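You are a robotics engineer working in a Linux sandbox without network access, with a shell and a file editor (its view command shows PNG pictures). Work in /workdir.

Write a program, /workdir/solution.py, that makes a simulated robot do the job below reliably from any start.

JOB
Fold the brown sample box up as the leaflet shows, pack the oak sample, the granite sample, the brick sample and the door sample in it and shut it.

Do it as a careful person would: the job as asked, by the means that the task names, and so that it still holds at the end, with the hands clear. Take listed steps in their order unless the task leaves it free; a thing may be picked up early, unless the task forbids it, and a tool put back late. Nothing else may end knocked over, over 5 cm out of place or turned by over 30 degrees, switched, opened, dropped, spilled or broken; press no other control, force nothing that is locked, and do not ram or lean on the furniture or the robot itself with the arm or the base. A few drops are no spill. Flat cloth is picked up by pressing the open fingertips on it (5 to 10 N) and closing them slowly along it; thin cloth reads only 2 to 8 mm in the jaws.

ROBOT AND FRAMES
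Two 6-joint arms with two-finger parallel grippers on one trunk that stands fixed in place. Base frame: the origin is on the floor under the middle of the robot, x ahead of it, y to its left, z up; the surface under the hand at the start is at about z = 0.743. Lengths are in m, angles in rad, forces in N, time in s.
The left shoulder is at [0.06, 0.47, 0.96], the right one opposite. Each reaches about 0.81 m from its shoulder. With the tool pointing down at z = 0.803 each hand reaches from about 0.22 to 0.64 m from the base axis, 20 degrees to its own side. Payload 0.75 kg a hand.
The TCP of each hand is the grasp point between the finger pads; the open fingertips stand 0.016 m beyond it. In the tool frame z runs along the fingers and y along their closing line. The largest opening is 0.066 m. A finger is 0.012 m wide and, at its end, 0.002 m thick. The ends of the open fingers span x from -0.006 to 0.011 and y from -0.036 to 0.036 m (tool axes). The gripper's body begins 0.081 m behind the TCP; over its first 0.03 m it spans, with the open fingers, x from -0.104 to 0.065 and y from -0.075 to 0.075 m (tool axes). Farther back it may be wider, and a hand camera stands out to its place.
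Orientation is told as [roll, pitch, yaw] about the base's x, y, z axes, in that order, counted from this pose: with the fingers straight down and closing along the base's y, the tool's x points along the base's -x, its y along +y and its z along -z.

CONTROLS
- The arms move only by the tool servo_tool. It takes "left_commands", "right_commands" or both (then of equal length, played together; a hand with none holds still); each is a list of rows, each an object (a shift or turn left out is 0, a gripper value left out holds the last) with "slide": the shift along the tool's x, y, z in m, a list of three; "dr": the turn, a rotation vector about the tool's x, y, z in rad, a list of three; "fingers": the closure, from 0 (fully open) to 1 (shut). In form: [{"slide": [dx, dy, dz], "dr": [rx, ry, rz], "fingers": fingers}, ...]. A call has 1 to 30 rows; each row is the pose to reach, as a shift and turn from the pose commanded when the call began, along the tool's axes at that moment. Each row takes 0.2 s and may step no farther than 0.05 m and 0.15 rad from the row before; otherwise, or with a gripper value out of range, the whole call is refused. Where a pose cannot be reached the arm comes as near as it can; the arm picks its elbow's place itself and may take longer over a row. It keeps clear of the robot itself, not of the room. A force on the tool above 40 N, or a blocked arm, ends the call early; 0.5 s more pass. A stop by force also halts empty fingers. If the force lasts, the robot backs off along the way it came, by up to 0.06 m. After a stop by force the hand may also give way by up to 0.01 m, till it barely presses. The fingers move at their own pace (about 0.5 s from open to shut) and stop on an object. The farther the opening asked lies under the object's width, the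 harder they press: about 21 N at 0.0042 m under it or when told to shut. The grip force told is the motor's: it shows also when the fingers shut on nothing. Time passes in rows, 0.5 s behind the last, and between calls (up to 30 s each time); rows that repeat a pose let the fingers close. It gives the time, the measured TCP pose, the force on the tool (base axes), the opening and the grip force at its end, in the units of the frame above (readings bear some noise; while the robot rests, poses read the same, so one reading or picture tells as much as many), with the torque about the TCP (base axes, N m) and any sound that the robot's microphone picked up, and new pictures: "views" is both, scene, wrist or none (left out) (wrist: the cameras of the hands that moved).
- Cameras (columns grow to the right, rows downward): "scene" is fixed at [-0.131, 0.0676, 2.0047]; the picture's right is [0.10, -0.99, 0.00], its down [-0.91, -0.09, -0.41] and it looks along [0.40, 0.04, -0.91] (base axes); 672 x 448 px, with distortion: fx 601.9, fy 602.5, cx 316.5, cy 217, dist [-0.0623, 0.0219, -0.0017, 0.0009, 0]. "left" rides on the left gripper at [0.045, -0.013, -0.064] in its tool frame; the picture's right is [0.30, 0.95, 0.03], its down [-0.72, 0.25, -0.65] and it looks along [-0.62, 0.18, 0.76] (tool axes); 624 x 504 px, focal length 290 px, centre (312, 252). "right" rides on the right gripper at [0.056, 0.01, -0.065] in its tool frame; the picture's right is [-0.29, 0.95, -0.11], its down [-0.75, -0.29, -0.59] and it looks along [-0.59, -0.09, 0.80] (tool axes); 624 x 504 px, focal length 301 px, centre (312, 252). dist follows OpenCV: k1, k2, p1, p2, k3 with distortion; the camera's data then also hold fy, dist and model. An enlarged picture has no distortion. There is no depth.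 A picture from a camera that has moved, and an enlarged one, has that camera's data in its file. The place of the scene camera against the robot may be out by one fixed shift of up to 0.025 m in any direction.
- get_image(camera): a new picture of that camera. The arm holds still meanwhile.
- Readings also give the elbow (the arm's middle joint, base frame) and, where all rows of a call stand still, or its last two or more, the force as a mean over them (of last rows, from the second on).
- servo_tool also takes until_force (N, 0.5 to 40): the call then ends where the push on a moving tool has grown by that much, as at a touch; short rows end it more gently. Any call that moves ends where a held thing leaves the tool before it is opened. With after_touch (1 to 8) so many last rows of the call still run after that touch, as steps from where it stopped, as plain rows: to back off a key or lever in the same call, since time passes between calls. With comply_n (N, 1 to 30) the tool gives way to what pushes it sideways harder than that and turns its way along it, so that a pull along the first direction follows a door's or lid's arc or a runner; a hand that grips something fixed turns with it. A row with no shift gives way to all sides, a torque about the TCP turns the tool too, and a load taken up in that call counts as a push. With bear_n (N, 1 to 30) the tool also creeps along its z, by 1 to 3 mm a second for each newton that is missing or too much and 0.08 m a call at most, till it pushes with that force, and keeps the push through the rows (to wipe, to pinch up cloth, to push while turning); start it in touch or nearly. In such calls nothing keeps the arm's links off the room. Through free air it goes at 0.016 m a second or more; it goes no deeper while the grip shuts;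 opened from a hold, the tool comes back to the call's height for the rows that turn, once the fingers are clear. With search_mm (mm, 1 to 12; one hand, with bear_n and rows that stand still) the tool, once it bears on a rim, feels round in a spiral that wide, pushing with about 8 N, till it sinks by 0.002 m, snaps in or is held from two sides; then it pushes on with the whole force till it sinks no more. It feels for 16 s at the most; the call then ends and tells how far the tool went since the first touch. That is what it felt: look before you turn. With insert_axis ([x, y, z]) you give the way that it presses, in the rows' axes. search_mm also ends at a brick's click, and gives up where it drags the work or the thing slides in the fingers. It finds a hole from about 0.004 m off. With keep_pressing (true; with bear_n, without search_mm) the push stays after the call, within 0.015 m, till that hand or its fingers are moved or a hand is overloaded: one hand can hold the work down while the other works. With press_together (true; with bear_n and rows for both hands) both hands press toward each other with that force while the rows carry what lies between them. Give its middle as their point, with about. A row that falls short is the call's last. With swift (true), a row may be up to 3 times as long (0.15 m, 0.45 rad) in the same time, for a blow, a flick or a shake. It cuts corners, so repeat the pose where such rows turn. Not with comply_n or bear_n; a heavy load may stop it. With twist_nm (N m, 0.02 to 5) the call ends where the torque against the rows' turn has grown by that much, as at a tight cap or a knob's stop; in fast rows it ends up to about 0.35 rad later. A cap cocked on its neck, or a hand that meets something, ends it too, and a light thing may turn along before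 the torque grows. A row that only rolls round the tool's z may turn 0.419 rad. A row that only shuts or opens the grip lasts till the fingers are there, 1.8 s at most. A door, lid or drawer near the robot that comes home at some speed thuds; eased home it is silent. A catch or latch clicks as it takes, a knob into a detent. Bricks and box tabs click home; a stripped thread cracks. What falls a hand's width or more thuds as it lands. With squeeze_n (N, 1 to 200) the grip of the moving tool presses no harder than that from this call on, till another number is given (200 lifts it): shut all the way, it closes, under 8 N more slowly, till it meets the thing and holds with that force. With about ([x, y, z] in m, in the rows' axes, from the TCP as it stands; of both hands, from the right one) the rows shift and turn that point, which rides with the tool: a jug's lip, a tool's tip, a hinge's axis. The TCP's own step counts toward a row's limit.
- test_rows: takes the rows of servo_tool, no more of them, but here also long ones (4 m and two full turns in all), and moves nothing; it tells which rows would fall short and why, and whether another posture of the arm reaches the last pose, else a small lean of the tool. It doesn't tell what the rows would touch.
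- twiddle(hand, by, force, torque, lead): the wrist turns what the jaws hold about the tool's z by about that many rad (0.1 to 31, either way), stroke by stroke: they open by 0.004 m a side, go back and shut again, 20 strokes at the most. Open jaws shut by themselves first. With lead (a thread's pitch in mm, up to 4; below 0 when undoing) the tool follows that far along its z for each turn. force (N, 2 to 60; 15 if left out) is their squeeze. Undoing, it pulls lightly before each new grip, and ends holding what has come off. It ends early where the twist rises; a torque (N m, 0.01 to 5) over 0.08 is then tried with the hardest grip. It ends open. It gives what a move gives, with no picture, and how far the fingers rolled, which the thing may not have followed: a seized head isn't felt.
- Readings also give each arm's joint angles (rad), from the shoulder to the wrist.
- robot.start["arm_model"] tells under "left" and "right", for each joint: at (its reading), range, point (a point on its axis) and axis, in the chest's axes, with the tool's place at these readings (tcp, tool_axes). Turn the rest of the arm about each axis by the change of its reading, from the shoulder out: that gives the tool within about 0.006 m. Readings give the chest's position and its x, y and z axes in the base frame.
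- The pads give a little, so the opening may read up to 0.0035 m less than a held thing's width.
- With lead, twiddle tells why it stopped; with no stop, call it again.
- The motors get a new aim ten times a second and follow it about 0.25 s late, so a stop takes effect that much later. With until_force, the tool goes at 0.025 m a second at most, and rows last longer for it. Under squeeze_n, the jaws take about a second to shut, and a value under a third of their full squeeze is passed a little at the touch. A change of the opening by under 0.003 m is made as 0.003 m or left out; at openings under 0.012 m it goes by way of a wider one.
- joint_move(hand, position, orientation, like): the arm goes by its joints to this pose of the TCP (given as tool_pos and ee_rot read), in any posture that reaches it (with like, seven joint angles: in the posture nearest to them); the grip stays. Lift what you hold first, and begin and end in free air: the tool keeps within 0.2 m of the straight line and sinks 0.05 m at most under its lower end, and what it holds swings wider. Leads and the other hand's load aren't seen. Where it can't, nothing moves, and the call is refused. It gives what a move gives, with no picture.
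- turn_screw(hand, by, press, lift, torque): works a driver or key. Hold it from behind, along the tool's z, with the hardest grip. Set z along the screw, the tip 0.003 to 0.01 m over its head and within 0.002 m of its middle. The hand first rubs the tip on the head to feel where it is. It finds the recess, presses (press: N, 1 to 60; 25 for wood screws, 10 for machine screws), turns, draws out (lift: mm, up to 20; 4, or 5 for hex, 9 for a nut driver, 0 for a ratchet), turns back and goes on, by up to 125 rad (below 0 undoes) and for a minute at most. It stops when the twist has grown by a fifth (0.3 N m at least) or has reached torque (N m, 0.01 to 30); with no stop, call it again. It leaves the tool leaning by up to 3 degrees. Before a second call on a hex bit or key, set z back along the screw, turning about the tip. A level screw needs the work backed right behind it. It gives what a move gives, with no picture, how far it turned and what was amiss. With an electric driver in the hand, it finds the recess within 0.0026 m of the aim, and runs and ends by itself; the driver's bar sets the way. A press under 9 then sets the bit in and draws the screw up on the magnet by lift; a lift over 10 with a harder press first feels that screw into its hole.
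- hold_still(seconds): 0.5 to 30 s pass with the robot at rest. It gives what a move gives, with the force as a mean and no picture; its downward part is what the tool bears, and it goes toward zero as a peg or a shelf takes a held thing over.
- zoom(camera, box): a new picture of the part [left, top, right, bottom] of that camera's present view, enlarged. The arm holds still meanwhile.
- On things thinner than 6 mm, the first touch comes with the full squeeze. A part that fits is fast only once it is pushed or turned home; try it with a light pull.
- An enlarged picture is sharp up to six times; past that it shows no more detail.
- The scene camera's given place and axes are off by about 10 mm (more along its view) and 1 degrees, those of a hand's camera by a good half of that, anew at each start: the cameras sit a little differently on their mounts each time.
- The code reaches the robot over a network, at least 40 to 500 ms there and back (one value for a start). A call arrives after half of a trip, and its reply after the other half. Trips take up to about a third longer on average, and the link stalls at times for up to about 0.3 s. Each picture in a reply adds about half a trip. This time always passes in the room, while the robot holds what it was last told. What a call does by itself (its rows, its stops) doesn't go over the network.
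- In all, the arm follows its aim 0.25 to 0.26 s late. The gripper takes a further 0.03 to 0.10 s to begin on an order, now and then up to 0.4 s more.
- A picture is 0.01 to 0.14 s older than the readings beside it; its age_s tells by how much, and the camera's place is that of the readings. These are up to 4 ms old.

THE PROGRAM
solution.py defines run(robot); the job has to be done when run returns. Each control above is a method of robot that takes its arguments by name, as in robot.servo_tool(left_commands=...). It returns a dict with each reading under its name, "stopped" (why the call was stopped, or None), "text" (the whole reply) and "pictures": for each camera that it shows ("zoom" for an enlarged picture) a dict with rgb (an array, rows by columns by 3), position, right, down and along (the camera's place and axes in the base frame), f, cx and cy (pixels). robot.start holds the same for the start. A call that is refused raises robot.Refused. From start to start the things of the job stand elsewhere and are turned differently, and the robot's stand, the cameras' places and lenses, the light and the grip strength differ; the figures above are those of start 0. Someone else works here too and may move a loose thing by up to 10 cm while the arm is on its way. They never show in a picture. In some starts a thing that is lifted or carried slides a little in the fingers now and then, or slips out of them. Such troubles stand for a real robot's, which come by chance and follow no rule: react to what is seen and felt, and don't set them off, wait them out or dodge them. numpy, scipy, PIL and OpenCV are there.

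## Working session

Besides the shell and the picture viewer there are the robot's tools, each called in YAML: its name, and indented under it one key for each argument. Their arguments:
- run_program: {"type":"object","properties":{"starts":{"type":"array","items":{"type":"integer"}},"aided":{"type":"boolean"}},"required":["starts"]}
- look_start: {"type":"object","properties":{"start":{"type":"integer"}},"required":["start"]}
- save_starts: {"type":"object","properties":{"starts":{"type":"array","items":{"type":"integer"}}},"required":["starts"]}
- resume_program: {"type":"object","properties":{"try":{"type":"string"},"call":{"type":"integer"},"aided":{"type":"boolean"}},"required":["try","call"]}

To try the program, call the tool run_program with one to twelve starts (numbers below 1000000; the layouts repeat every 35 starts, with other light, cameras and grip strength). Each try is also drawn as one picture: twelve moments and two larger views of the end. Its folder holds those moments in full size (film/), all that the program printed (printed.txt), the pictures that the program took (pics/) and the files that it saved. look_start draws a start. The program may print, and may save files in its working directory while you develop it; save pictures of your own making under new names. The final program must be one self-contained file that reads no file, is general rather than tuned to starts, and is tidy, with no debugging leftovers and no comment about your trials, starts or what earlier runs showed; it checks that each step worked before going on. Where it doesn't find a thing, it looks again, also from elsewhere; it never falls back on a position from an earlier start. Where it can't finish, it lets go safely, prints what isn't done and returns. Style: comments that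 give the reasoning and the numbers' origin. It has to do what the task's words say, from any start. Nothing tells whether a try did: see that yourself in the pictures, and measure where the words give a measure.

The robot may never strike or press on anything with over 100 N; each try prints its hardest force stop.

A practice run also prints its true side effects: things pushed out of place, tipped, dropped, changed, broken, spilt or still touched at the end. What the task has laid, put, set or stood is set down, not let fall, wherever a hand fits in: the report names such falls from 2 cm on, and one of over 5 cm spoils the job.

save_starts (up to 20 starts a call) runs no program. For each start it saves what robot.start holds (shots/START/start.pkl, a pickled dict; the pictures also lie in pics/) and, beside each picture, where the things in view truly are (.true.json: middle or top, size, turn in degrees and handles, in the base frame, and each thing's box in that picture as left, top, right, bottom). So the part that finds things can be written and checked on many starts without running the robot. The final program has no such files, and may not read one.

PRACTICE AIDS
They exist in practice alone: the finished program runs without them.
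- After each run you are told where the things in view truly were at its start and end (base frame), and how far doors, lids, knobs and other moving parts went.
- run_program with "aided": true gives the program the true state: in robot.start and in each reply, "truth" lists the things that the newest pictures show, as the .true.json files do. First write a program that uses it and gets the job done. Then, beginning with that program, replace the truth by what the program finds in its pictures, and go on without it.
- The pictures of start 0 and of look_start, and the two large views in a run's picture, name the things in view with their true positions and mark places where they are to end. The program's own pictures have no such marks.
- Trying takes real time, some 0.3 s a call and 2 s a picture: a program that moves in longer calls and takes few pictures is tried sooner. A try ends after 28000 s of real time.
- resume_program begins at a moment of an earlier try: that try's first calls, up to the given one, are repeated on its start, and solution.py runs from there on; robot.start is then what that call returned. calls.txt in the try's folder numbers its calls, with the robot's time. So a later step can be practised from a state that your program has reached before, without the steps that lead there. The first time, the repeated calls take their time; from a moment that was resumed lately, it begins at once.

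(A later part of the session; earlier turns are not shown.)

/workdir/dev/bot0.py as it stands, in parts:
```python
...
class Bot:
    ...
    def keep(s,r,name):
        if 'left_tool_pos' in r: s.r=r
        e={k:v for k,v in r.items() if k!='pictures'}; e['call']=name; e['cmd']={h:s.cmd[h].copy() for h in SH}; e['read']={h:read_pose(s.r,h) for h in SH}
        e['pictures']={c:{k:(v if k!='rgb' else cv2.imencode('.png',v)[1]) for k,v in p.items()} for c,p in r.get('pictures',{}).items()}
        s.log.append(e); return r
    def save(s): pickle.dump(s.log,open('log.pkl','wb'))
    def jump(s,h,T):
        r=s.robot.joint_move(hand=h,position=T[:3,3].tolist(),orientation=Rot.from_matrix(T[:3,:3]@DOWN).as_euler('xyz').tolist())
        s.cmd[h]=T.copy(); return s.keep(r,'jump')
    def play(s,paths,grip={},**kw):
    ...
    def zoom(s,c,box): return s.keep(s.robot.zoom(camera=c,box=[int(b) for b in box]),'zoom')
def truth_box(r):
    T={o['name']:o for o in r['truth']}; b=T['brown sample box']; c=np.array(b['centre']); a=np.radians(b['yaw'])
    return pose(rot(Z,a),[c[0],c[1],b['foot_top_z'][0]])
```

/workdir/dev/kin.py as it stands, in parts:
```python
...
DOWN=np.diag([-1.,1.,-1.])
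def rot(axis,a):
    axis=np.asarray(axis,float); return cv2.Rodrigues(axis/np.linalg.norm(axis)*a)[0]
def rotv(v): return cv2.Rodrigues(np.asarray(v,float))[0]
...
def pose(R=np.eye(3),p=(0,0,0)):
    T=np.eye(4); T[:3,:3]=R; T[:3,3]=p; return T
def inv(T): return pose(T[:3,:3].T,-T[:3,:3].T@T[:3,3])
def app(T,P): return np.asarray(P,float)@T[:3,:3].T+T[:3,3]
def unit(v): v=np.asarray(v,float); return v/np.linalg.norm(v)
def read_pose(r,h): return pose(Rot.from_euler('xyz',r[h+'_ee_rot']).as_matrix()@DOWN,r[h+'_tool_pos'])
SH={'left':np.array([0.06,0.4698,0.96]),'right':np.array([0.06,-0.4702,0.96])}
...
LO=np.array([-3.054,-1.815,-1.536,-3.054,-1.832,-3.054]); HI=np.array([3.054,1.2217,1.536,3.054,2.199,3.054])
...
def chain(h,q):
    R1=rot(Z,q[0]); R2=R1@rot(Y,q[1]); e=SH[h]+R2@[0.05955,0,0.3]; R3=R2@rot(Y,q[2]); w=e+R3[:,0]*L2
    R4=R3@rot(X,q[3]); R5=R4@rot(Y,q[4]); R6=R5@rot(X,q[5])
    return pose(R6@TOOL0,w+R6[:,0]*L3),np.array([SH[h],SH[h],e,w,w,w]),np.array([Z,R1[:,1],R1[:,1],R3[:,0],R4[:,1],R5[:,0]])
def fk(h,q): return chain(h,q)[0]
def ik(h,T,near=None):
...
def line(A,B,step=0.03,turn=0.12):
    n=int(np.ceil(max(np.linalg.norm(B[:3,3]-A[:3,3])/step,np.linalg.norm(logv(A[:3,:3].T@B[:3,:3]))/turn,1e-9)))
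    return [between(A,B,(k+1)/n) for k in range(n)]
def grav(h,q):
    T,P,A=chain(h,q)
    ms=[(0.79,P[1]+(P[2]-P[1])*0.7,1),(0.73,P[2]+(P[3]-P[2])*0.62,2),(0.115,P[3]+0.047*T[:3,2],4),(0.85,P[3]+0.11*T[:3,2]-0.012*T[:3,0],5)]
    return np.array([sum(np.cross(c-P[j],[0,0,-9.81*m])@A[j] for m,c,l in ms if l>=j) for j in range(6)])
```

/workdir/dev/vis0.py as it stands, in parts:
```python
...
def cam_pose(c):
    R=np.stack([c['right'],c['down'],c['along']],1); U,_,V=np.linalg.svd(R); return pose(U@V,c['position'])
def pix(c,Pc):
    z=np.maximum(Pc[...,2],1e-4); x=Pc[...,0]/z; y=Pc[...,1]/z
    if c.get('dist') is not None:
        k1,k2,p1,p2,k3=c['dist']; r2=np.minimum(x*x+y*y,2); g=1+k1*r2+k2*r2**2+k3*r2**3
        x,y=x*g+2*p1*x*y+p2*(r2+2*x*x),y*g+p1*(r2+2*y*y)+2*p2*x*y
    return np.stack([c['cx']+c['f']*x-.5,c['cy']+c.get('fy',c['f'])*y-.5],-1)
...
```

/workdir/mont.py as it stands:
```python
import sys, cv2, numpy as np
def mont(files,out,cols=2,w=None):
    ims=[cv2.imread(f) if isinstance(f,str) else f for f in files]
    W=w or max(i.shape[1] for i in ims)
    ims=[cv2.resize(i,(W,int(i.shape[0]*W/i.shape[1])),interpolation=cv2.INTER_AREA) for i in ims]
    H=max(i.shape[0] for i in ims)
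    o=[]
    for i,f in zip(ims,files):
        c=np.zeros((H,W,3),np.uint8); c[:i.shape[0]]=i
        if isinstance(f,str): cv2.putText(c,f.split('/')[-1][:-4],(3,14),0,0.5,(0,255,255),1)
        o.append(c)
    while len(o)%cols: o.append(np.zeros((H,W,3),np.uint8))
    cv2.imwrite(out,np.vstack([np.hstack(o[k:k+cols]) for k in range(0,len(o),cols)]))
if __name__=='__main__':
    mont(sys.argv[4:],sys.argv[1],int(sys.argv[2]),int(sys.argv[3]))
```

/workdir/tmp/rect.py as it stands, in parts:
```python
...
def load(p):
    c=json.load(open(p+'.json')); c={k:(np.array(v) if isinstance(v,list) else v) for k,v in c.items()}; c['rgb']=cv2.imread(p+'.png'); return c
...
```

View /workdir/tmp/a.png

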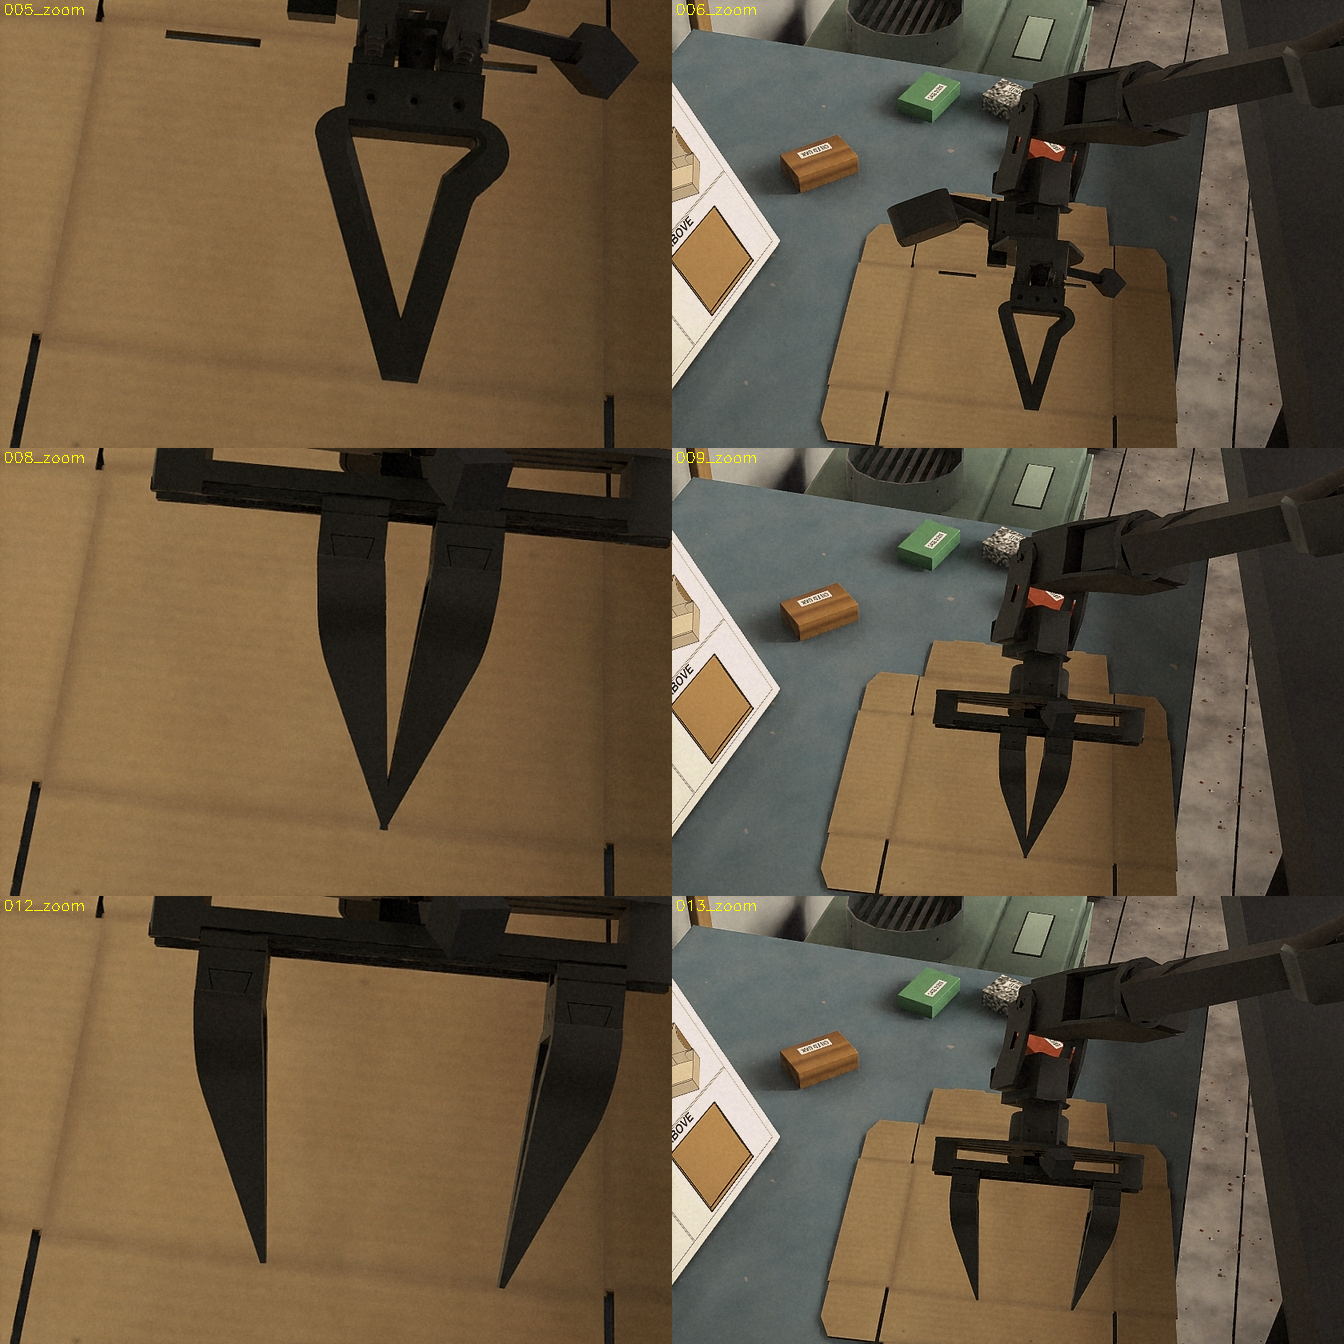

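```bash
cd /workdir; cat > dev/bot1.py <<'E'
from bot0 import *
from vis0 import *
TIP=np.array([0.001,0,0.016])
def sagfric(h,q):
    g=grav(h,q)
    return np.array([0,2.3*g[1],2.1*g[2],0,3*g[4],0])/1e3, np.array([3,4+1.25*abs(g[1]),8.5,3,4,3])/1e3
class Bot1(Bot):
    def __init__(s,robot,cal,name='state'):
        super().__init__(robot); s.cal=cal; s.dir={h:np.zeros(6) for h in SH}; s.trim={h:np.zeros(6) for h in SH}
        f=f'/workdir/tmp/{name}.pkl'
        s.q={h:ik(h,read_pose(s.r,h)) for h in SH}
        if s.r['t']<0.5:
            for h in SH: s.cmd[h]=pose(DOWN,s.cmd[h][:3,3]+[0,0,0.004])
        else:
            import glob
            for f in sorted(glob.glob('/workdir/runs/*/log.pkl'))[::-1]:
                m=[e for e in pickle.load(open(f,'rb')) if e.get('t')==s.r['t'] and e.get('left_tool_pos')==s.r['left_tool_pos'] and e['call']!='start']
                if m: s.cmd=m[0]['cmd']; s.q,s.dir,s.trim=m[0]['st']; break
            else: print('NO STATE')
    def keep(s,r,name):
        import copy
        r=super().keep(r,name)
        if name!='start': s.log[-1]['st']=copy.deepcopy((s.q,s.dir,s.trim))
        return r
    def true(s,h,q): return s.cal[h][1]@fk(h,q+s.cal[h][0])@pose(p=TIP)
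    def joints(s,h,T):
        q=ik(h,inv(s.cal[h][1])@T@pose(p=-TIP),s.q[h]); assert q is not None and (q>LO).all() and (q<HI).all(),(h,T,q)
        return q-s.cal[h][0]
    def at(s,h): return s.true(h,ik(h,read_pose(s.r,h),s.q[h]))
    def aim(s,h): return s.true(h,s.q[h])
    def order(s,h):
        sag,fr=sagfric(h,s.q[h]); return fk(h,s.q[h]-sag+fr*s.dir[h]+s.trim[h])
    def path(s,h,Ts,ff=1):
        out=[]
        for T in Ts:
            q=s.joints(h,T); d=q-s.q[h]; s.dir[h]=np.clip(s.dir[h]+ff*d/0.003,-1,1); s.trim[h]*=np.exp(-np.abs(d)/0.1); s.q[h]=q; out.append(s.order(h))
        return out
    def hop(s,h,T):
        s.q[h]=s.joints(h,T); s.dir[h]*=0; s.trim[h]*=0; return s.jump(h,s.order(h))
    def follow(s,h,Ts,grip=None,ff=1,**kw): return s.play({h:s.path(h,Ts,ff)},{} if grip is None else {h:grip},**kw)
    def move(s,h,T,step=0.025,turn=0.1,hold=0,**kw): return s.follow(h,line(s.aim(h),T,step,turn)+[T]*hold,**kw)
    def settle(s,h,tol=0.001,n=4):
        for k in range(n):
            e=s.at(h)[:3,3]-s.aim(h)[:3,3]
            if np.linalg.norm(e)<tol: break
            d=s.q[h]-ik(h,read_pose(s.r,h),s.q[h])
            for j in range(6):
                if abs(d[j])<0.0015: continue
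                if d[j]*s.dir[h][j]>0.9*abs(d[j]): s.trim[h][j]+=d[j]
                else: s.dir[h][j]=np.sign(d[j]); s.trim[h][j]=0
            s.play({h:[s.order(h)]*2})
        print('settle',k,np.round(1e3*(s.at(h)[:3,3]-s.aim(h)[:3,3]),1))
    def peek(s,p,w=60,tag=''):
        sc=s.scene; u=pix(sc,app(inv(cam_pose(sc)),p)); r=s.zoom('scene',[max(0,u[0]-w),max(0,u[1]-w*2/3),min(672,u[0]+w),min(448,u[1]+w*2/3)]); s.tell(r,tag); return r
    def tell(s,r,tag=''):
        T={o['name'].replace('brown sample box ',''):o for o in r.get('truth',[])}; b=T.get('brown sample box',{})
        print(len(s.log)-1,s.r['t'],tag,b.get('centre'),b.get('yaw'),b.get('tilt'),{''.join(w[0] for w in n.split()):o['now'] for n,o in T.items() if abs(o.get('now',0))>0.5},*[(s.r[h+'_ft_force'],s.r[h+'_opening'],s.r[h+'_grasp_force']) for h in s.show])
    show=['left']
def tool(p,z=-Z,y=Y):
    z=unit(z); y=unit(y-z*np.dot(y,z)); return pose(np.stack([np.cross(y,z),y,z],1),np.array(p)/1e3)
def about(p,axis,deg):
    R=rot(axis,np.radians(deg)); p=np.array(p)/1e3; return pose(R,p-R@p)
CAL11={'left':(np.array([-9.9,13.5,-5.4,68.2,19.5,18.9])/1e3+np.array([0,-.5*7,1.6*3.6,0,0,0])/1e3,pose(rotv(np.array([4.6,-10.9,-13.7])/1e3),np.array([8.4,1.9,-1.7])/1e3)),
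       'right':(np.array([-25,-1.7,-0.5,83,-5,-17.4])/1e3,pose(rot(Z,-0.006),[0,-0.0006,0]))}
B11=pose(np.eye(3),[0.407,0.134,0.731])
def start11(robot):
    b=Bot1(robot,CAL11); b.scene=pickle.load(open('/workdir/shots/11/start.pkl','rb'))['pictures']['scene']; return b,B11
E
python3 -c "
import json;print(json.load(open('shots/11/pics/000_scene.true.json'))['things'][0])"
cat > solution.py <<'E'
import sys; sys.path.insert(0,'/workdir/dev')
from bot1 import *
def run(robot):
    b,B=start11(robot); h='left'
    try:
        b.hop('right',tool([330,-300,950]))
        T=about([90,0,3],Y,2.6)@tool([123.5,0,3],y=-X)
        b.hop(h,B@pose(p=[0,0,.08])@T)
        b.move(h,B@pose(p=[0,0,.01])@T); b.settle(h)
        P=app(B,[0.12,0,0.02])
        b.move(h,B@pose(p=[0,0,-.004])@T,step=0.004,views='wrist'); print(inv(B)@b.at(h)); b.peek(P,45)
        b.follow(h,[b.aim(h)]*5,grip=1,squeeze_n=4,views='wrist'); b.peek(P,45)
        for a0,a1 in ((0,10),(10,25),(25,45)):
            b.follow(h,[B@pose(p=[0,0,-.002])@about([90,0,3],Y,-a)@T for a in np.linspace(a0,a1,6)[1:]],views='wrist'); b.peek(P,45); print(app(inv(B)@b.at(h),[0,.033,0]))
    finally: b.save()
E
```

```text
{'name': 'brown sample box', 'centre': [0.407, 0.134, 0.733], 'size': [0.193, 0.163, 0.003], 'yaw': 0.0, 'tilt': 0, 'foot_top_z': [0.731, 0.734], 'box': [332, 220, 424, 283]}
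```

run_program:
  starts: [11]
  aided: true

```text
start 11: the program ran to its end; ended at 24 s after 17 calls; force stops 0; side effects: none; picture: runs/006_start11/film.png
truly, at the start (base frame, m): brown sample box middle [0.407, 0.134, 0.733], turned 0.0 degrees; oak sample middle [0.626, -0.083, 0.742], turned 39.0 degrees; brown sample box inside top [0.407, 0.135, 0.734], turned 0.0 degrees; granite sample middle [0.425, -0.229, 0.742], turned -29.0 degrees; brick sample middle [0.386, -0.139, 0.741], turned -52.0 degrees; door sample middle [0.524, -0.229, 0.74], turned -112.0 degrees; brown sample box back wall middle [0.406, 0.243, 0.733], turned to -0.0 degrees (shut 90.0, open 0.0); brown sample box left side middle [0.282, 0.133, 0.733], turned to 0.0 degrees (shut 90.0, open 0.0); brown sample box left back ear middle [0.282, 0.241, 0.733], turned to 0.0 degrees (shut 90.0, open 0.0); brown sample box front wall middle [0.407, 0.024, 0.733], turned to -0.0 degrees (shut 90.0, open 0.0); brown sample box right side middle [0.531, 0.134, 0.733], turned to 0.0 degrees (shut 90.0, open 0.0); brown sample box right back ear middle [0.53, 0.241, 0.733], turned to 0.0 degrees (shut 90.0, open 0.0); brown sample box wall top middle [0.407, -0.007, 0.733], turned to -0.0 degrees (shut 90.0, open 0.0); brown sample box left front ear middle [0.283, 0.026, 0.733], turned to -0.0 degrees (shut 90.0, open 0.0); brown sample box lid middle [0.406, 0.347, 0.733], turned to 0.0 degrees (shut 90.0, open 0.0); brown sample box right front ear middle [0.531, 0.026, 0.733], turned to -0.0 degrees (shut 90.0, open 0.0)
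truly, at the end (base frame, m): brown sample box middle [0.409, 0.133, 0.733], turned 1.0 degrees; oak sample middle [0.626, -0.083, 0.742], turned 39.0 degrees; brown sample box inside top [0.409, 0.135, 0.734], turned 1.0 degrees; granite sample middle [0.425, -0.229, 0.742], turned -29.0 degrees; brick sample middle [0.386, -0.139, 0.741], turned -52.0 degrees; door sample middle [0.524, -0.229, 0.74], turned -112.0 degrees; brown sample box right side middle [0.533, 0.135, 0.733], turned to -0.0 degrees (shut 90.0, open 0.0); brown sample box right back ear middle [0.531, 0.242, 0.733], turned to 0.0 degrees (shut 90.0, open 0.0); brown sample box right front ear middle [0.534, 0.027, 0.733], turned to 0.0 degrees (shut 90.0, open 0.0); brown sample box back wall middle [0.407, 0.243, 0.733], turned to -0.0 degrees (shut 90.0, open 0.0); brown sample box front wall middle [0.41, 0.024, 0.733], turned to 0.0 degrees (shut 90.0, open 0.0); brown sample box wall top middle [0.41, -0.007, 0.733], turned to 0.0 degrees (shut 90.0, open 0.0); brown sample box inner wall middle [0.41, -0.037, 0.733], turned to -0.0 degrees (shut 90.0, open 0.0); brown sample box right lid wing middle [0.519, 0.351, 0.733], turned to 0.0 degrees (shut 90.0, open 0.0); brown sample box left side middle [0.284, 0.132, 0.733], turned to 0.0 degrees (shut 90.0, open 0.0); brown sample box lid middle [0.406, 0.347, 0.733], turned to 0.0 degrees (shut 90.0, open 0.0)
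truly, parts that move: brown sample box back wall turns from 90 (shut) to 0 (open) degrees: -0 at the start, -0 to -0 on the way, -0 at the end; brown sample box left side turns from 90 (shut) to 0 (open) degrees: 0 at the start, 0 to 0 on the way, 0 at the end; brown sample box left back ear turns from 90 (shut) to 0 (open) degrees: 0 at the start, 0 to 0 on the way, 0 at the end; brown sample box front wall turns from 90 (shut) to 0 (open) degrees: -0 at the start, -0 to -0 on the way, 0 at the end; brown sample box right side turns from 90 (shut) to 0 (open) degrees: 0 at the start, 0 to 0.2 on the way, -0 at the end; brown sample box right back ear turns from 90 (shut) to 0 (open) degrees: 0 at the start, 0 to 0 on the way, 0 at the end; brown sample box wall top turns from 90 (shut) to 0 (open) degrees: -0 at the start, -0 to -0 on the way, 0 at the end; brown sample box left front ear turns from 90 (shut) to 0 (open) degrees: -0 at the start, -0 to -0 on the way, -0 at the end
settle 3 [0.9 0.6 0.1]
[[ 0.0033 -0.999  -0.0443  0.1264]
 [-1.     -0.0033 -0.001  -0.0001]
 [ 0.0009  0.0443 -0.999   0.0023]
 [ 0.      0.      0.      1.    ]]
9 10.2  [0.407, 0.134, 0.733] 0.0 0 {} ([-9.7, 5.3, 6.5], 0.0655, 0.1)
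11 16.9  [0.41, 0.132, 0.733] 0.0 0 {} ([1.7, -0.7, 8.2], 0.0536, 3.2)
13 19.9  [0.409, 0.133, 0.733] 1.0 0 {} ([2.7, -1.8, -1.8], 0.0278, 0.0)
[ 0.0907 -0.0004  0.0021]
15 21.8  [0.409, 0.133, 0.733] 1.0 0 {} ([5.9, -3.5, -2.3], 0.0, 23.5)
[ 0.0906  0.     -0.0001]
17 23.5  [0.409, 0.133, 0.733] 1.0 0 {} ([4.5, -4.7, -3.7], 0.0, 23.5)
[ 0.0903 -0.      0.0004]
```

```bash
cd /workdir; cat > last.sh <<'E'
R=$(ls -d runs/* | tail -1); python3 mont.py tmp/a.png ${1:-4} ${2:-400} $(ls $R/pics/*${3}.png | grep -v /000_)
E
sh last.sh
```

```text
(no output)
```

View /workdir/tmp/a.png

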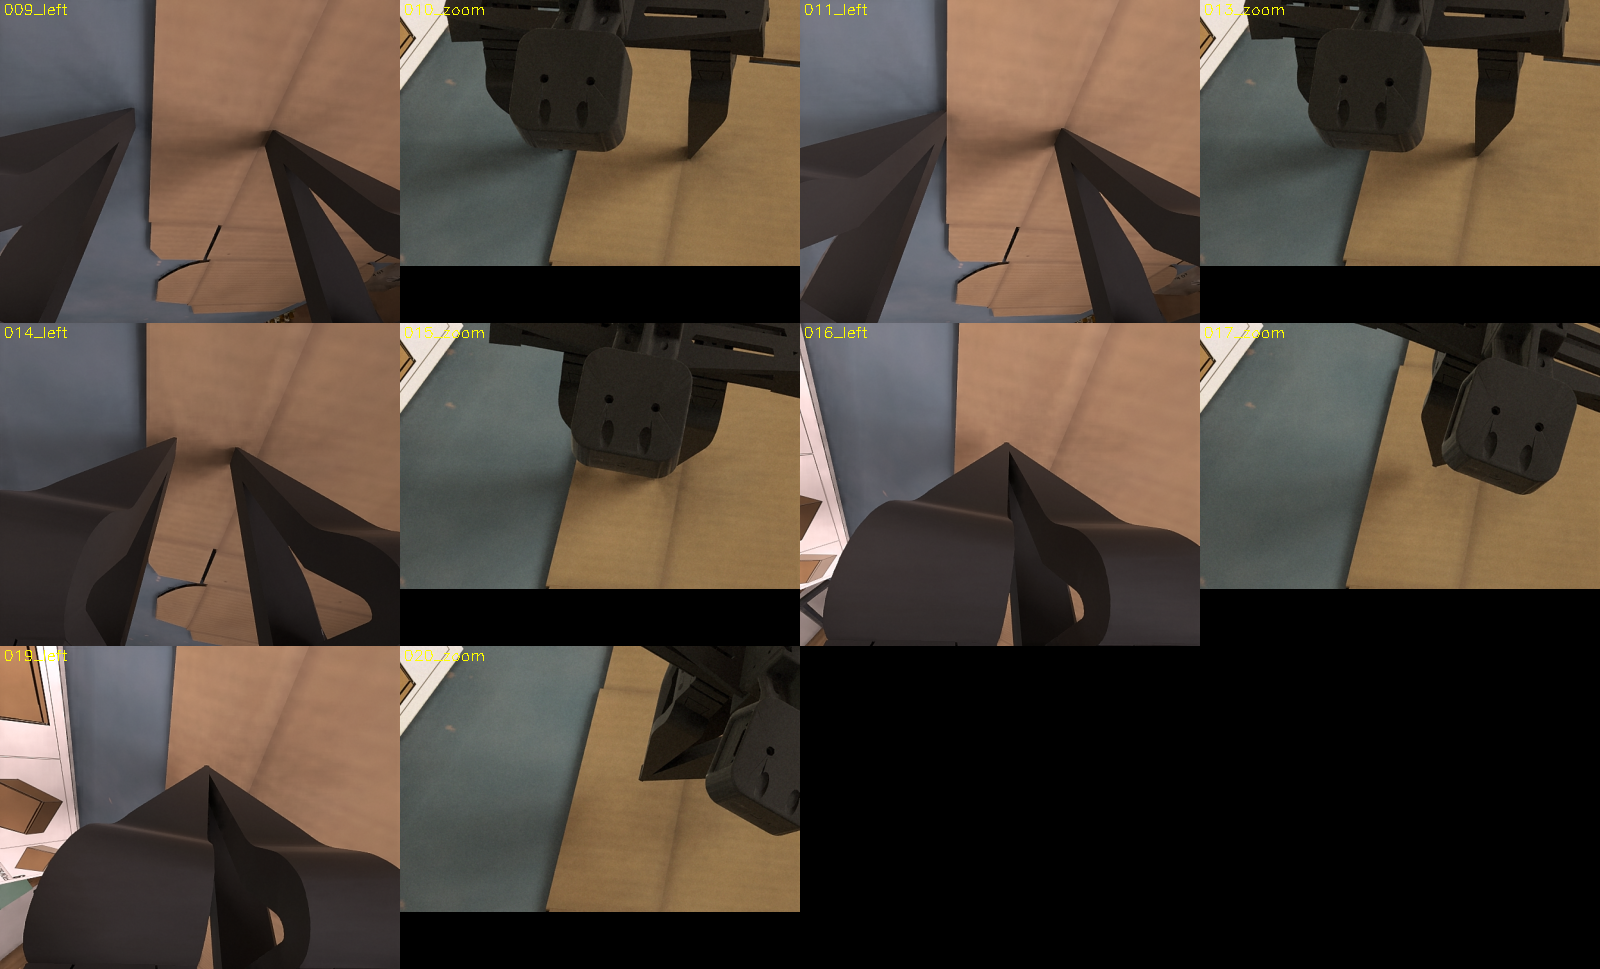

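```bash
cd /workdir; python3 - <<'E'
import sys; sys.path[:0]=['dev','.']
from bot1 import *
np.set_printoptions(precision=2,suppress=True,linewidth=200)
for h in SH:
    D=[];Tq=[];G=[]
    for R in ('004','005','006'):
        for e in pickle.load(open(f'runs/{R}_start11/log.pkl','rb')):
            if e['call']!='servo' or e['t']<8: continue
            q=ik(h,e['read'][h]); T,P,A=chain(h,q); F=np.array(e[h+'_ft_force']); M=np.array(e[h+'_torque'])
            D.append(q-ik(h,e['cmd'][h])); G.append(grav(h,q)); Tq.append([(np.cross(T[:3,3]-P[j],F)+M)@A[j] for j in range(6)])
    D=np.array(D);Tq=np.array(Tq);G=np.array(G)
    for j in range(6):
        A=np.c_[D[:,j],G[:,j],np.ones(len(D))]; x=np.linalg.lstsq(A,Tq[:,j],rcond=1e-6)[0]; print(h,j,x,np.std(A@x-Tq[:,j]).round(2),np.std(Tq[:,j]).round(2))
L=pickle.load(open(f'runs/006_start11/log.pkl','rb')); h='left'
for e in L[2:]:
    if e['call']=='servo':
        q=ik(h,e['read'][h]); T,P,A=chain(h,q); F=np.array(e[h+'_ft_force']); M=np.array(e[h+'_torque'])
        print(e['t'],1e3*(q-e['st'][0][h]),1e3*(q-ik(h,e['cmd'][h])),np.array([(np.cross(T[:3,3]-P[j],F)+M)@A[j] for j in range(6)]))
E
```

```text
left 0 [3.84 0.   0.  ] 0.33 0.33
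left 1 [ 5.09  0.   -0.01] 0.61 0.61
left 2 [48.75 -0.72  2.01] 1.09 1.24
left 3 [-0.21  0.13 -0.02] 0.11 0.11
left 4 [11.52 -0.18 -0.26] 0.82 0.83
left 5 [ 0.01 -0.04 -0.  ] 0.03 0.03
right 0 [-12.48   0.     0.07] 0.3 0.3
right 1 [ 7.66  0.04 -0.3 ] 0.36 0.39
right 2 [94.61  0.07 -1.36] 0.77 1.06
right 3 [7.99 0.09 0.02] 0.1 0.11
right 4 [-38.55   2.31  -0.65] 0.6 0.68
right 5 [ 1.77 -0.04 -0.  ] 0.03 0.03
4.6 [-1.71  4.44 -2.36  1.4   1.27 -1.6 ] [-0.51 11.34 -2.64  2.47  5.05 -4.6 ] [-0.28 -0.65 -0.13 -0.06  0.28  0.02]
5.7 [-1.61 -0.99  8.98  1.22 -4.6  -0.87] [-4.61 39.87  6.34  2.3  -0.82 -5.47] [ 0.12 -0.51 -2.36 -0.04 -2.17 -0.02]
6.7 [ 0.24 -2.14  6.52 -0.56 -3.27  2.33] [-4.38 38.71 23.24  0.52 -7.48 -2.27] [-0.2   0.99  0.17 -0.05 -0.4  -0.01]
7.7 [ 0.94 -2.46  1.39  1.47 -4.33 -2.93] [ -3.68   4.45  24.63   2.55 -11.81   0.07] [-0.14  1.05  2.26  0.08  1.82  0.03]
8.7 [ 1.55  3.72 -7.83  0.52  5.58 -0.58] [-3.07  8.17 15.41  1.59 -6.23 -3.58] [ 0.24  0.81  1.53  0.15  1.15 -0.02]
10.2 [  2.91   3.65 -24.19   0.07  19.16  -1.13] [-1.46  8.67 -1.18  1.4  16.89 -4.13] [-0.68 -1.53  1.26 -0.08  2.15 -0.07]
16.9 [  2.69   1.36 -18.95  -4.29   5.25   5.86] [-1.68  6.37  4.06 -2.96  2.98  2.86] [ 0.11 -4.71 -2.43 -0.24  0.1   0.08]
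19.9 [-1.35 -2.48  1.31  3.46 -1.23 -4.89] [ 0.56 36.53  1.16  0.46  2.55 -1.89] [ 0.07  0.28 -0.62  0.02 -0.68 -0.01]
21.8 [  1.8    6.29  -9.36 -10.33   7.76  10.07] [  4.25  43.48 -10.23 -13.33  12.24  13.07] [ 0.38  0.04 -1.64  0.14 -1.01 -0.03]
23.5 [   41.4      9.98   -87.99  -384.65    -0.97 -5885.99] [   44.2     44.96   -89.75  -387.65    -5.58 -5882.99] [-0.57  0.85 -1.21  0.04 -0.86 -0.04]
```

```bash
cd /workdir; cat >> dev/bot1.py <<'E'
KP=np.array([43,265,227,78,37,10.4])
def push(s,h,F,at=(0,0,0),lock=True):
    """feed a force F (base axes, by the tool on the world) forward"""
    s.F[h]=(np.array(F,float),np.array(at,float))
    if lock: s.dir[h]=np.array([0,1. if F[2]<0 else 0,0,0,0,0]); s.trim[h]*=0
def order(s,h):
    q=s.q[h]; sag,fr=sagfric(h,q); T,P,A=chain(h,q); F,at=s.F[h]; p=app(T,TIP+at)
    tau=np.array([np.cross(p-P[j],F)@A[j] for j in range(6)])
    return fk(h,q-sag+fr*s.dir[h]+s.trim[h]+tau/KP)
Bot1.push=push; Bot1.order=order; Bot1.F={h:(np.zeros(3),np.zeros(3)) for h in SH}
def angles(r): return {''.join(w[0] for w in o['name'].split()[3:]):o['now'] for o in r['truth'] if 'now' in o}
def tbox(r,z=0.731):
    B=truth_box(r); B[2,3]=z; return B
E
cat > solution.py <<'E'
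import sys; sys.path.insert(0,'/workdir/dev')
from bot1 import *
def run(robot):
    b,B=start11(robot); h='left'
    try:
        b.hop('right',tool([330,-300,950]))
        T=about([88,0,3],Y,3)@tool([121.5,0,3],y=X)
        b.hop(h,B@pose(p=[0,0,.08])@T)
        for sq,fz in ((4,6),(8,10),(15,15)):
            b.push(h,[0,0,0]); b.move(h,B@pose(p=[0,0,.02])@T,grip=0,hold=2)
            b.move(h,B@pose(p=[0,0,.004])@T,step=0.005); b.settle(h)
            P=app(B,[0.12,0,0.02])
            b.push(h,[0,0,-fz]); b.move(h,B@T,step=0.001,ff=0,views='wrist'); print((inv(B)@b.at(h))[:3,3]); b.peek(P,45)
            b.follow(h,[b.aim(h)]*5,grip=1,squeeze_n=sq,views='wrist'); b.peek(P,45); w=b.r['left_opening']*500
            b.push(h,[0,0,-fz],[0,-w/1e3,0])
            for a0,a1 in ((0,6),(6,15),(15,30)):
                b.follow(h,[B@about([121.5-w,0,3],Y,-a)@T for a in np.linspace(a0,a1,8)[1:]],ff=0,views='wrist'); r=b.peek(P,45)
                if angles(r)['rs']<1: break
            else: break
            B=tbox(r)
    finally: b.save()
E
```

```text
(no output)
```

run_program:
  starts: [11]
  aided: true

```text
start 11: the program ran to its end; ended at 65 s after 44 calls; force stops 0; side effects: sample box right side is still touched; picture: runs/007_start11/film.png
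truly, at the start (base frame, m): brown sample box middle [0.407, 0.134, 0.733], turned 0.0 degrees; oak sample middle [0.626, -0.083, 0.742], turned 39.0 degrees; brown sample box inside top [0.407, 0.135, 0.734], turned 0.0 degrees; granite sample middle [0.425, -0.229, 0.742], turned -29.0 degrees; brick sample middle [0.386, -0.139, 0.741], turned -52.0 degrees; door sample middle [0.524, -0.229, 0.74], turned -112.0 degrees; brown sample box back wall middle [0.406, 0.243, 0.733], turned to -0.0 degrees (shut 90.0, open 0.0); brown sample box left side middle [0.282, 0.133, 0.733], turned to 0.0 degrees (shut 90.0, open 0.0); brown sample box left back ear middle [0.282, 0.241, 0.733], turned to 0.0 degrees (shut 90.0, open 0.0); brown sample box front wall middle [0.407, 0.024, 0.733], turned to -0.0 degrees (shut 90.0, open 0.0); brown sample box right side middle [0.531, 0.134, 0.733], turned to 0.0 degrees (shut 90.0, open 0.0); brown sample box right back ear middle [0.53, 0.241, 0.733], turned to 0.0 degrees (shut 90.0, open 0.0); brown sample box wall top middle [0.407, -0.007, 0.733], turned to -0.0 degrees (shut 90.0, open 0.0); brown sample box left front ear middle [0.283, 0.026, 0.733], turned to -0.0 degrees (shut 90.0, open 0.0); brown sample box lid middle [0.406, 0.347, 0.733], turned to 0.0 degrees (shut 90.0, open 0.0); brown sample box right front ear middle [0.531, 0.026, 0.733], turned to -0.0 degrees (shut 90.0, open 0.0)
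truly, at the end (base frame, m): brown sample box middle [0.406, 0.133, 0.733], turned 0.0 degrees; oak sample middle [0.626, -0.083, 0.742], turned 39.0 degrees; brown sample box inside top [0.406, 0.134, 0.734], turned 0.0 degrees; granite sample middle [0.425, -0.229, 0.742], turned -29.0 degrees; brick sample middle [0.386, -0.139, 0.741], turned -52.0 degrees; door sample middle [0.524, -0.229, 0.74], turned -112.0 degrees; brown sample box right side middle [0.527, 0.132, 0.746], turned to 29.4 degrees (shut 90.0, open 0.0); brown sample box right back ear middle [0.527, 0.24, 0.746], turned to 0.1 degrees (shut 90.0, open 0.0); brown sample box right front ear middle [0.527, 0.025, 0.746], turned to 0.0 degrees (shut 90.0, open 0.0); brown sample box back wall middle [0.407, 0.242, 0.733], turned to 0.0 degrees (shut 90.0, open 0.0); brown sample box front wall middle [0.406, 0.023, 0.733], turned to 0.0 degrees (shut 90.0, open 0.0); brown sample box wall top middle [0.406, -0.007, 0.733], turned to -0.0 degrees (shut 90.0, open 0.0); brown sample box inner wall middle [0.406, -0.038, 0.733], turned to 0.0 degrees (shut 90.0, open 0.0); brown sample box right lid wing middle [0.52, 0.349, 0.733], turned to 0.0 degrees (shut 90.0, open 0.0); brown sample box left side middle [0.282, 0.133, 0.733], turned to 0.0 degrees (shut 90.0, open 0.0); brown sample box lid middle [0.407, 0.346, 0.733], turned to -0.0 degrees (shut 90.0, open 0.0)
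truly, parts that move: brown sample box back wall turns from 90 (shut) to 0 (open) degrees: -0 at the start, -0 to -0 on the way, 0 at the end; brown sample box left side turns from 90 (shut) to 0 (open) degrees: 0 at the start, 0 to 0 on the way, 0 at the end; brown sample box left back ear turns from 90 (shut) to 0 (open) degrees: 0 at the start, 0 to 0 on the way, 0 at the end; brown sample box front wall turns from 90 (shut) to 0 (open) degrees: -0 at the start, -0 to -0 on the way, 0 at the end; brown sample box right side turns from 90 (shut) to 0 (open) degrees: 0 at the start, 0 to 29.4 on the way, 29.4 at the end; brown sample box right back ear turns from 90 (shut) to 0 (open) degrees: 0 at the start, 0 to 0.1 on the way, 0.1 at the end; brown sample box wall top turns from 90 (shut) to 0 (open) degrees: -0 at the start, -0 to -0 on the way, -0 at the end; brown sample box left front ear turns from 90 (shut) to 0 (open) degrees: -0 at the start, -0 to -0 on the way, -0 at the end
settle 3 [0.3 0.4 0.9]
[0.1214 0.0009 0.0023]
10 12.4  [0.407, 0.134, 0.733] 0.0 0 {} ([-10.1, 6.0, 13.9], 0.0653, 0.0)
12 19.1  [0.406, 0.134, 0.733] 0.0 0 {} ([7.3, -4.2, 9.6], 0.0528, 3.3)
14 22.1  [0.409, 0.133, 0.733] 0.0 0 {} ([-4.3, 2.3, 11.2], 0.0432, 1.6)
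settle 3 [-1.3  2.1 -2.1]
[0.1205 0.0017 0.002 ]
22 30.9  [0.404, 0.135, 0.733] 0.0 0 {} ([-10.2, 7.2, 19.8], 0.065, 0.2)
24 37.6  [0.406, 0.134, 0.733] 0.0 0 {} ([-0.1, -0.9, 17.3], 0.0508, 7.4)
26 39.9  [0.406, 0.134, 0.733] 0.0 0 {'rs': 5.5} ([3.7, -1.9, 16.8], 0.0508, 7.3)
28 42.2  [0.409, 0.134, 0.733] 0.0 0 {} ([-1.1, 1.8, 19.7], 0.0377, 1.3)
settle 3 [ 0.5 -0.1 -2.5]
[ 0.1227 -0.0002  0.0017]
36 51.1  [0.403, 0.133, 0.733] 0.0 0 {} ([1.8, -2.1, 21.5], 0.0653, 0.1)
38 57.8  [0.406, 0.133, 0.733] 0.0 0 {} ([5.4, -3.4, 20.3], 0.0519, 16.6)
40 60.1  [0.406, 0.133, 0.733] 0.0 0 {'rs': 5.4} ([5.5, -4.4, 20.0], 0.0519, 16.0)
42 62.4  [0.406, 0.133, 0.733] 0.0 0 {'rs': 14.3} ([4.7, -4.5, 19.3], 0.0519, 16.4)
44 64.8  [0.406, 0.133, 0.733] 0.0 0 {'rs': 29.4} ([1.7, -2.6, 22.7], 0.0519, 15.7)
```

```bash
cd /workdir; sh last.sh 6 300
```

```text
(no output)
```

View /workdir/tmp/a.png

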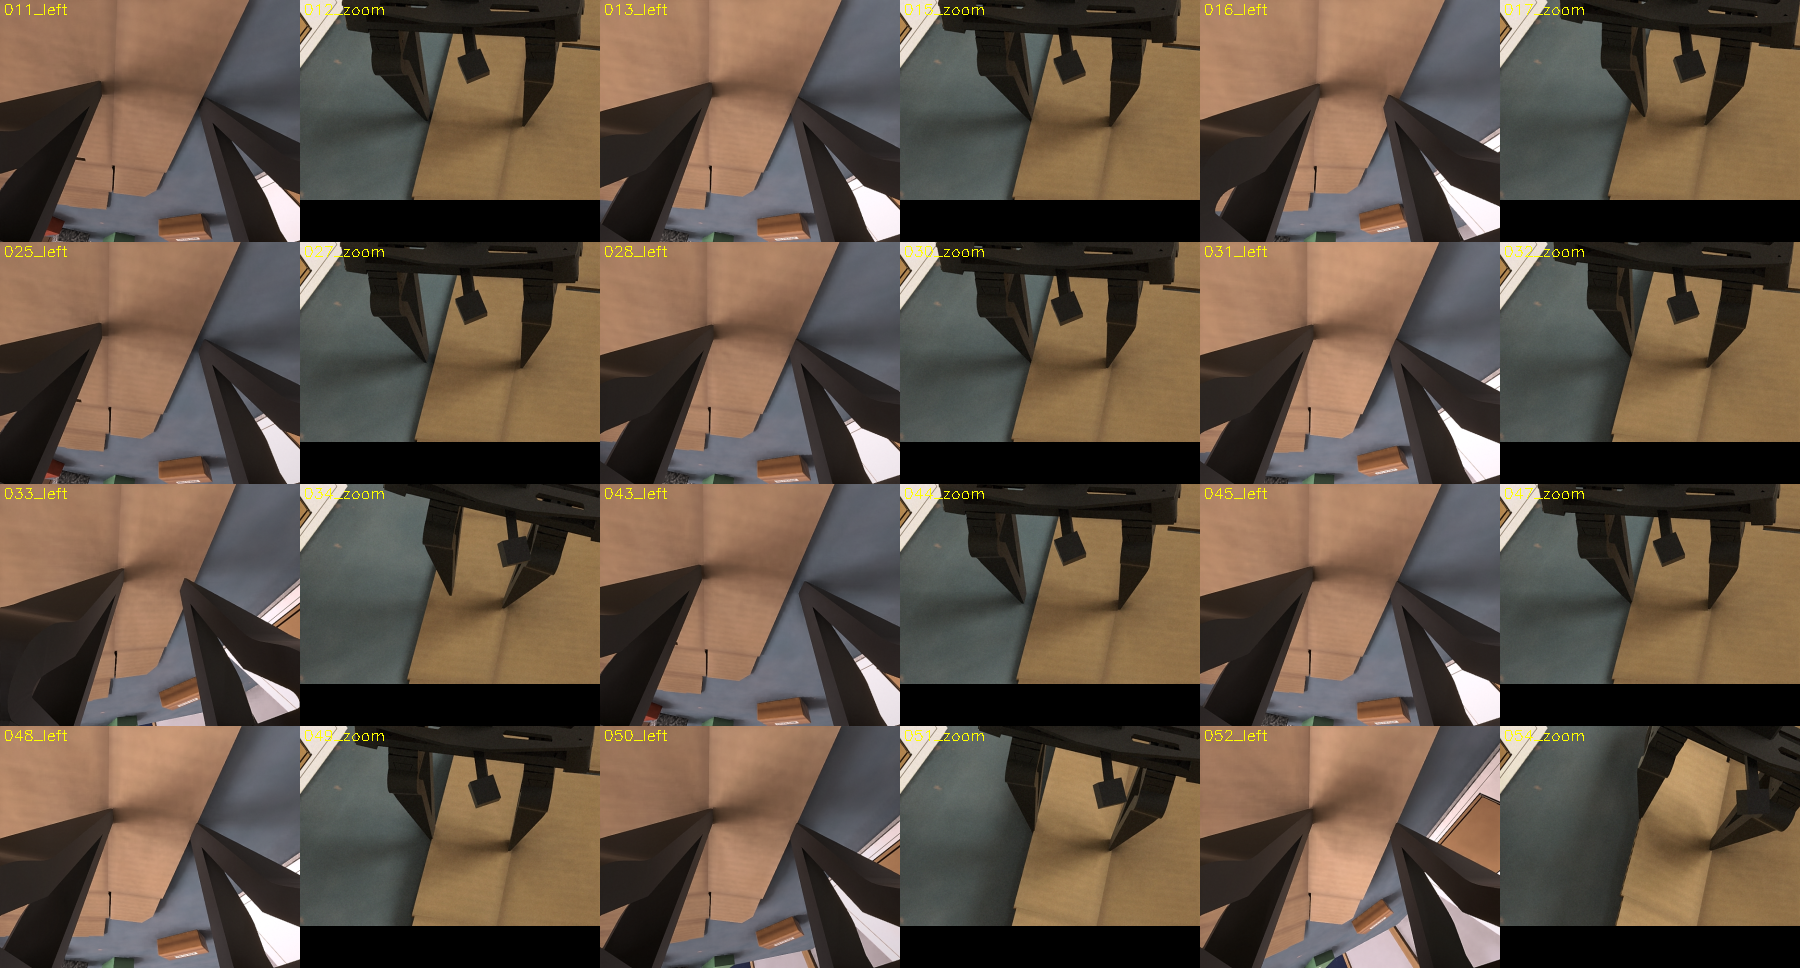

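```bash
cd /workdir; cat > solution.py <<'E'
import sys; sys.path.insert(0,'/workdir/dev')
from bot1 import *
def run(robot):
    b,B=start11(robot); h='left'; B=pose(p=[-.001,-.001,0])@B; P=app(B,[0.10,0,0.02])
    try:
        b.F[h]=(np.array([0,0,-15.]),np.array([0,-.026,0]))
        T=about([88,0,3],Y,3)@tool([121.5,0,3],y=X)
        T0=b.aim(h); I=inv(B)
        b.follow(h,[T0]*4,grip=0,ff=0); b.peek(P,60,'open')
        b.push(h,[0,0,0]); b.move(h,T0@pose(p=[0,0,-.03])); b.move(h,B@tool([135,30,70],y=X)); r=b.peek(P,60,'free')
        H=B@tool([-30,-50,3],z=[0.3,0.7,-1],y=X); b.hop('right',pose(p=[0,0,.08])@H); b.move('right',pose(p=[0,0,.005])@H); b.push('right',[0,0,-10]); b.move('right',H,step=.002,ff=0)
        def tip(a):
            t=np.radians(a)
            if a<90: return tool([96.5+55.5*np.cos(t)+1.5*np.sin(t)-33,30,max(5,1.5+55.5*np.sin(t)-10)],y=X)
            return tool([96.5+45.5*np.cos(t)+1.5*np.sin(t)-33,30,1.5+45.5*np.sin(t)-1.5*np.cos(t)],y=X)
        for top in (60,90,120,150,175):
            a=angles(r)['rs']
            if a<8: break
            b.move(h,B@pose(p=[.008,0,.04])@tip(a)); b.move(h,B@pose(p=[.008*(a<100),0,.008*(a>=100)])@tip(a),step=.01)
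            b.follow(h,[B@tip(x) for x in np.linspace(a,top,20)]); b.peek(P,60,'top')
            b.move(h,pose(p=[.0,0,.04])@b.aim(h),step=.005); b.move(h,B@tool([135,30,70],y=X)); r=b.peek(P,60,'free')
        b.keep(robot.hold_still(seconds=20),'hold'); b.peek(P,60,'later')
    finally: b.save()
E
```

```text
(no output)
```

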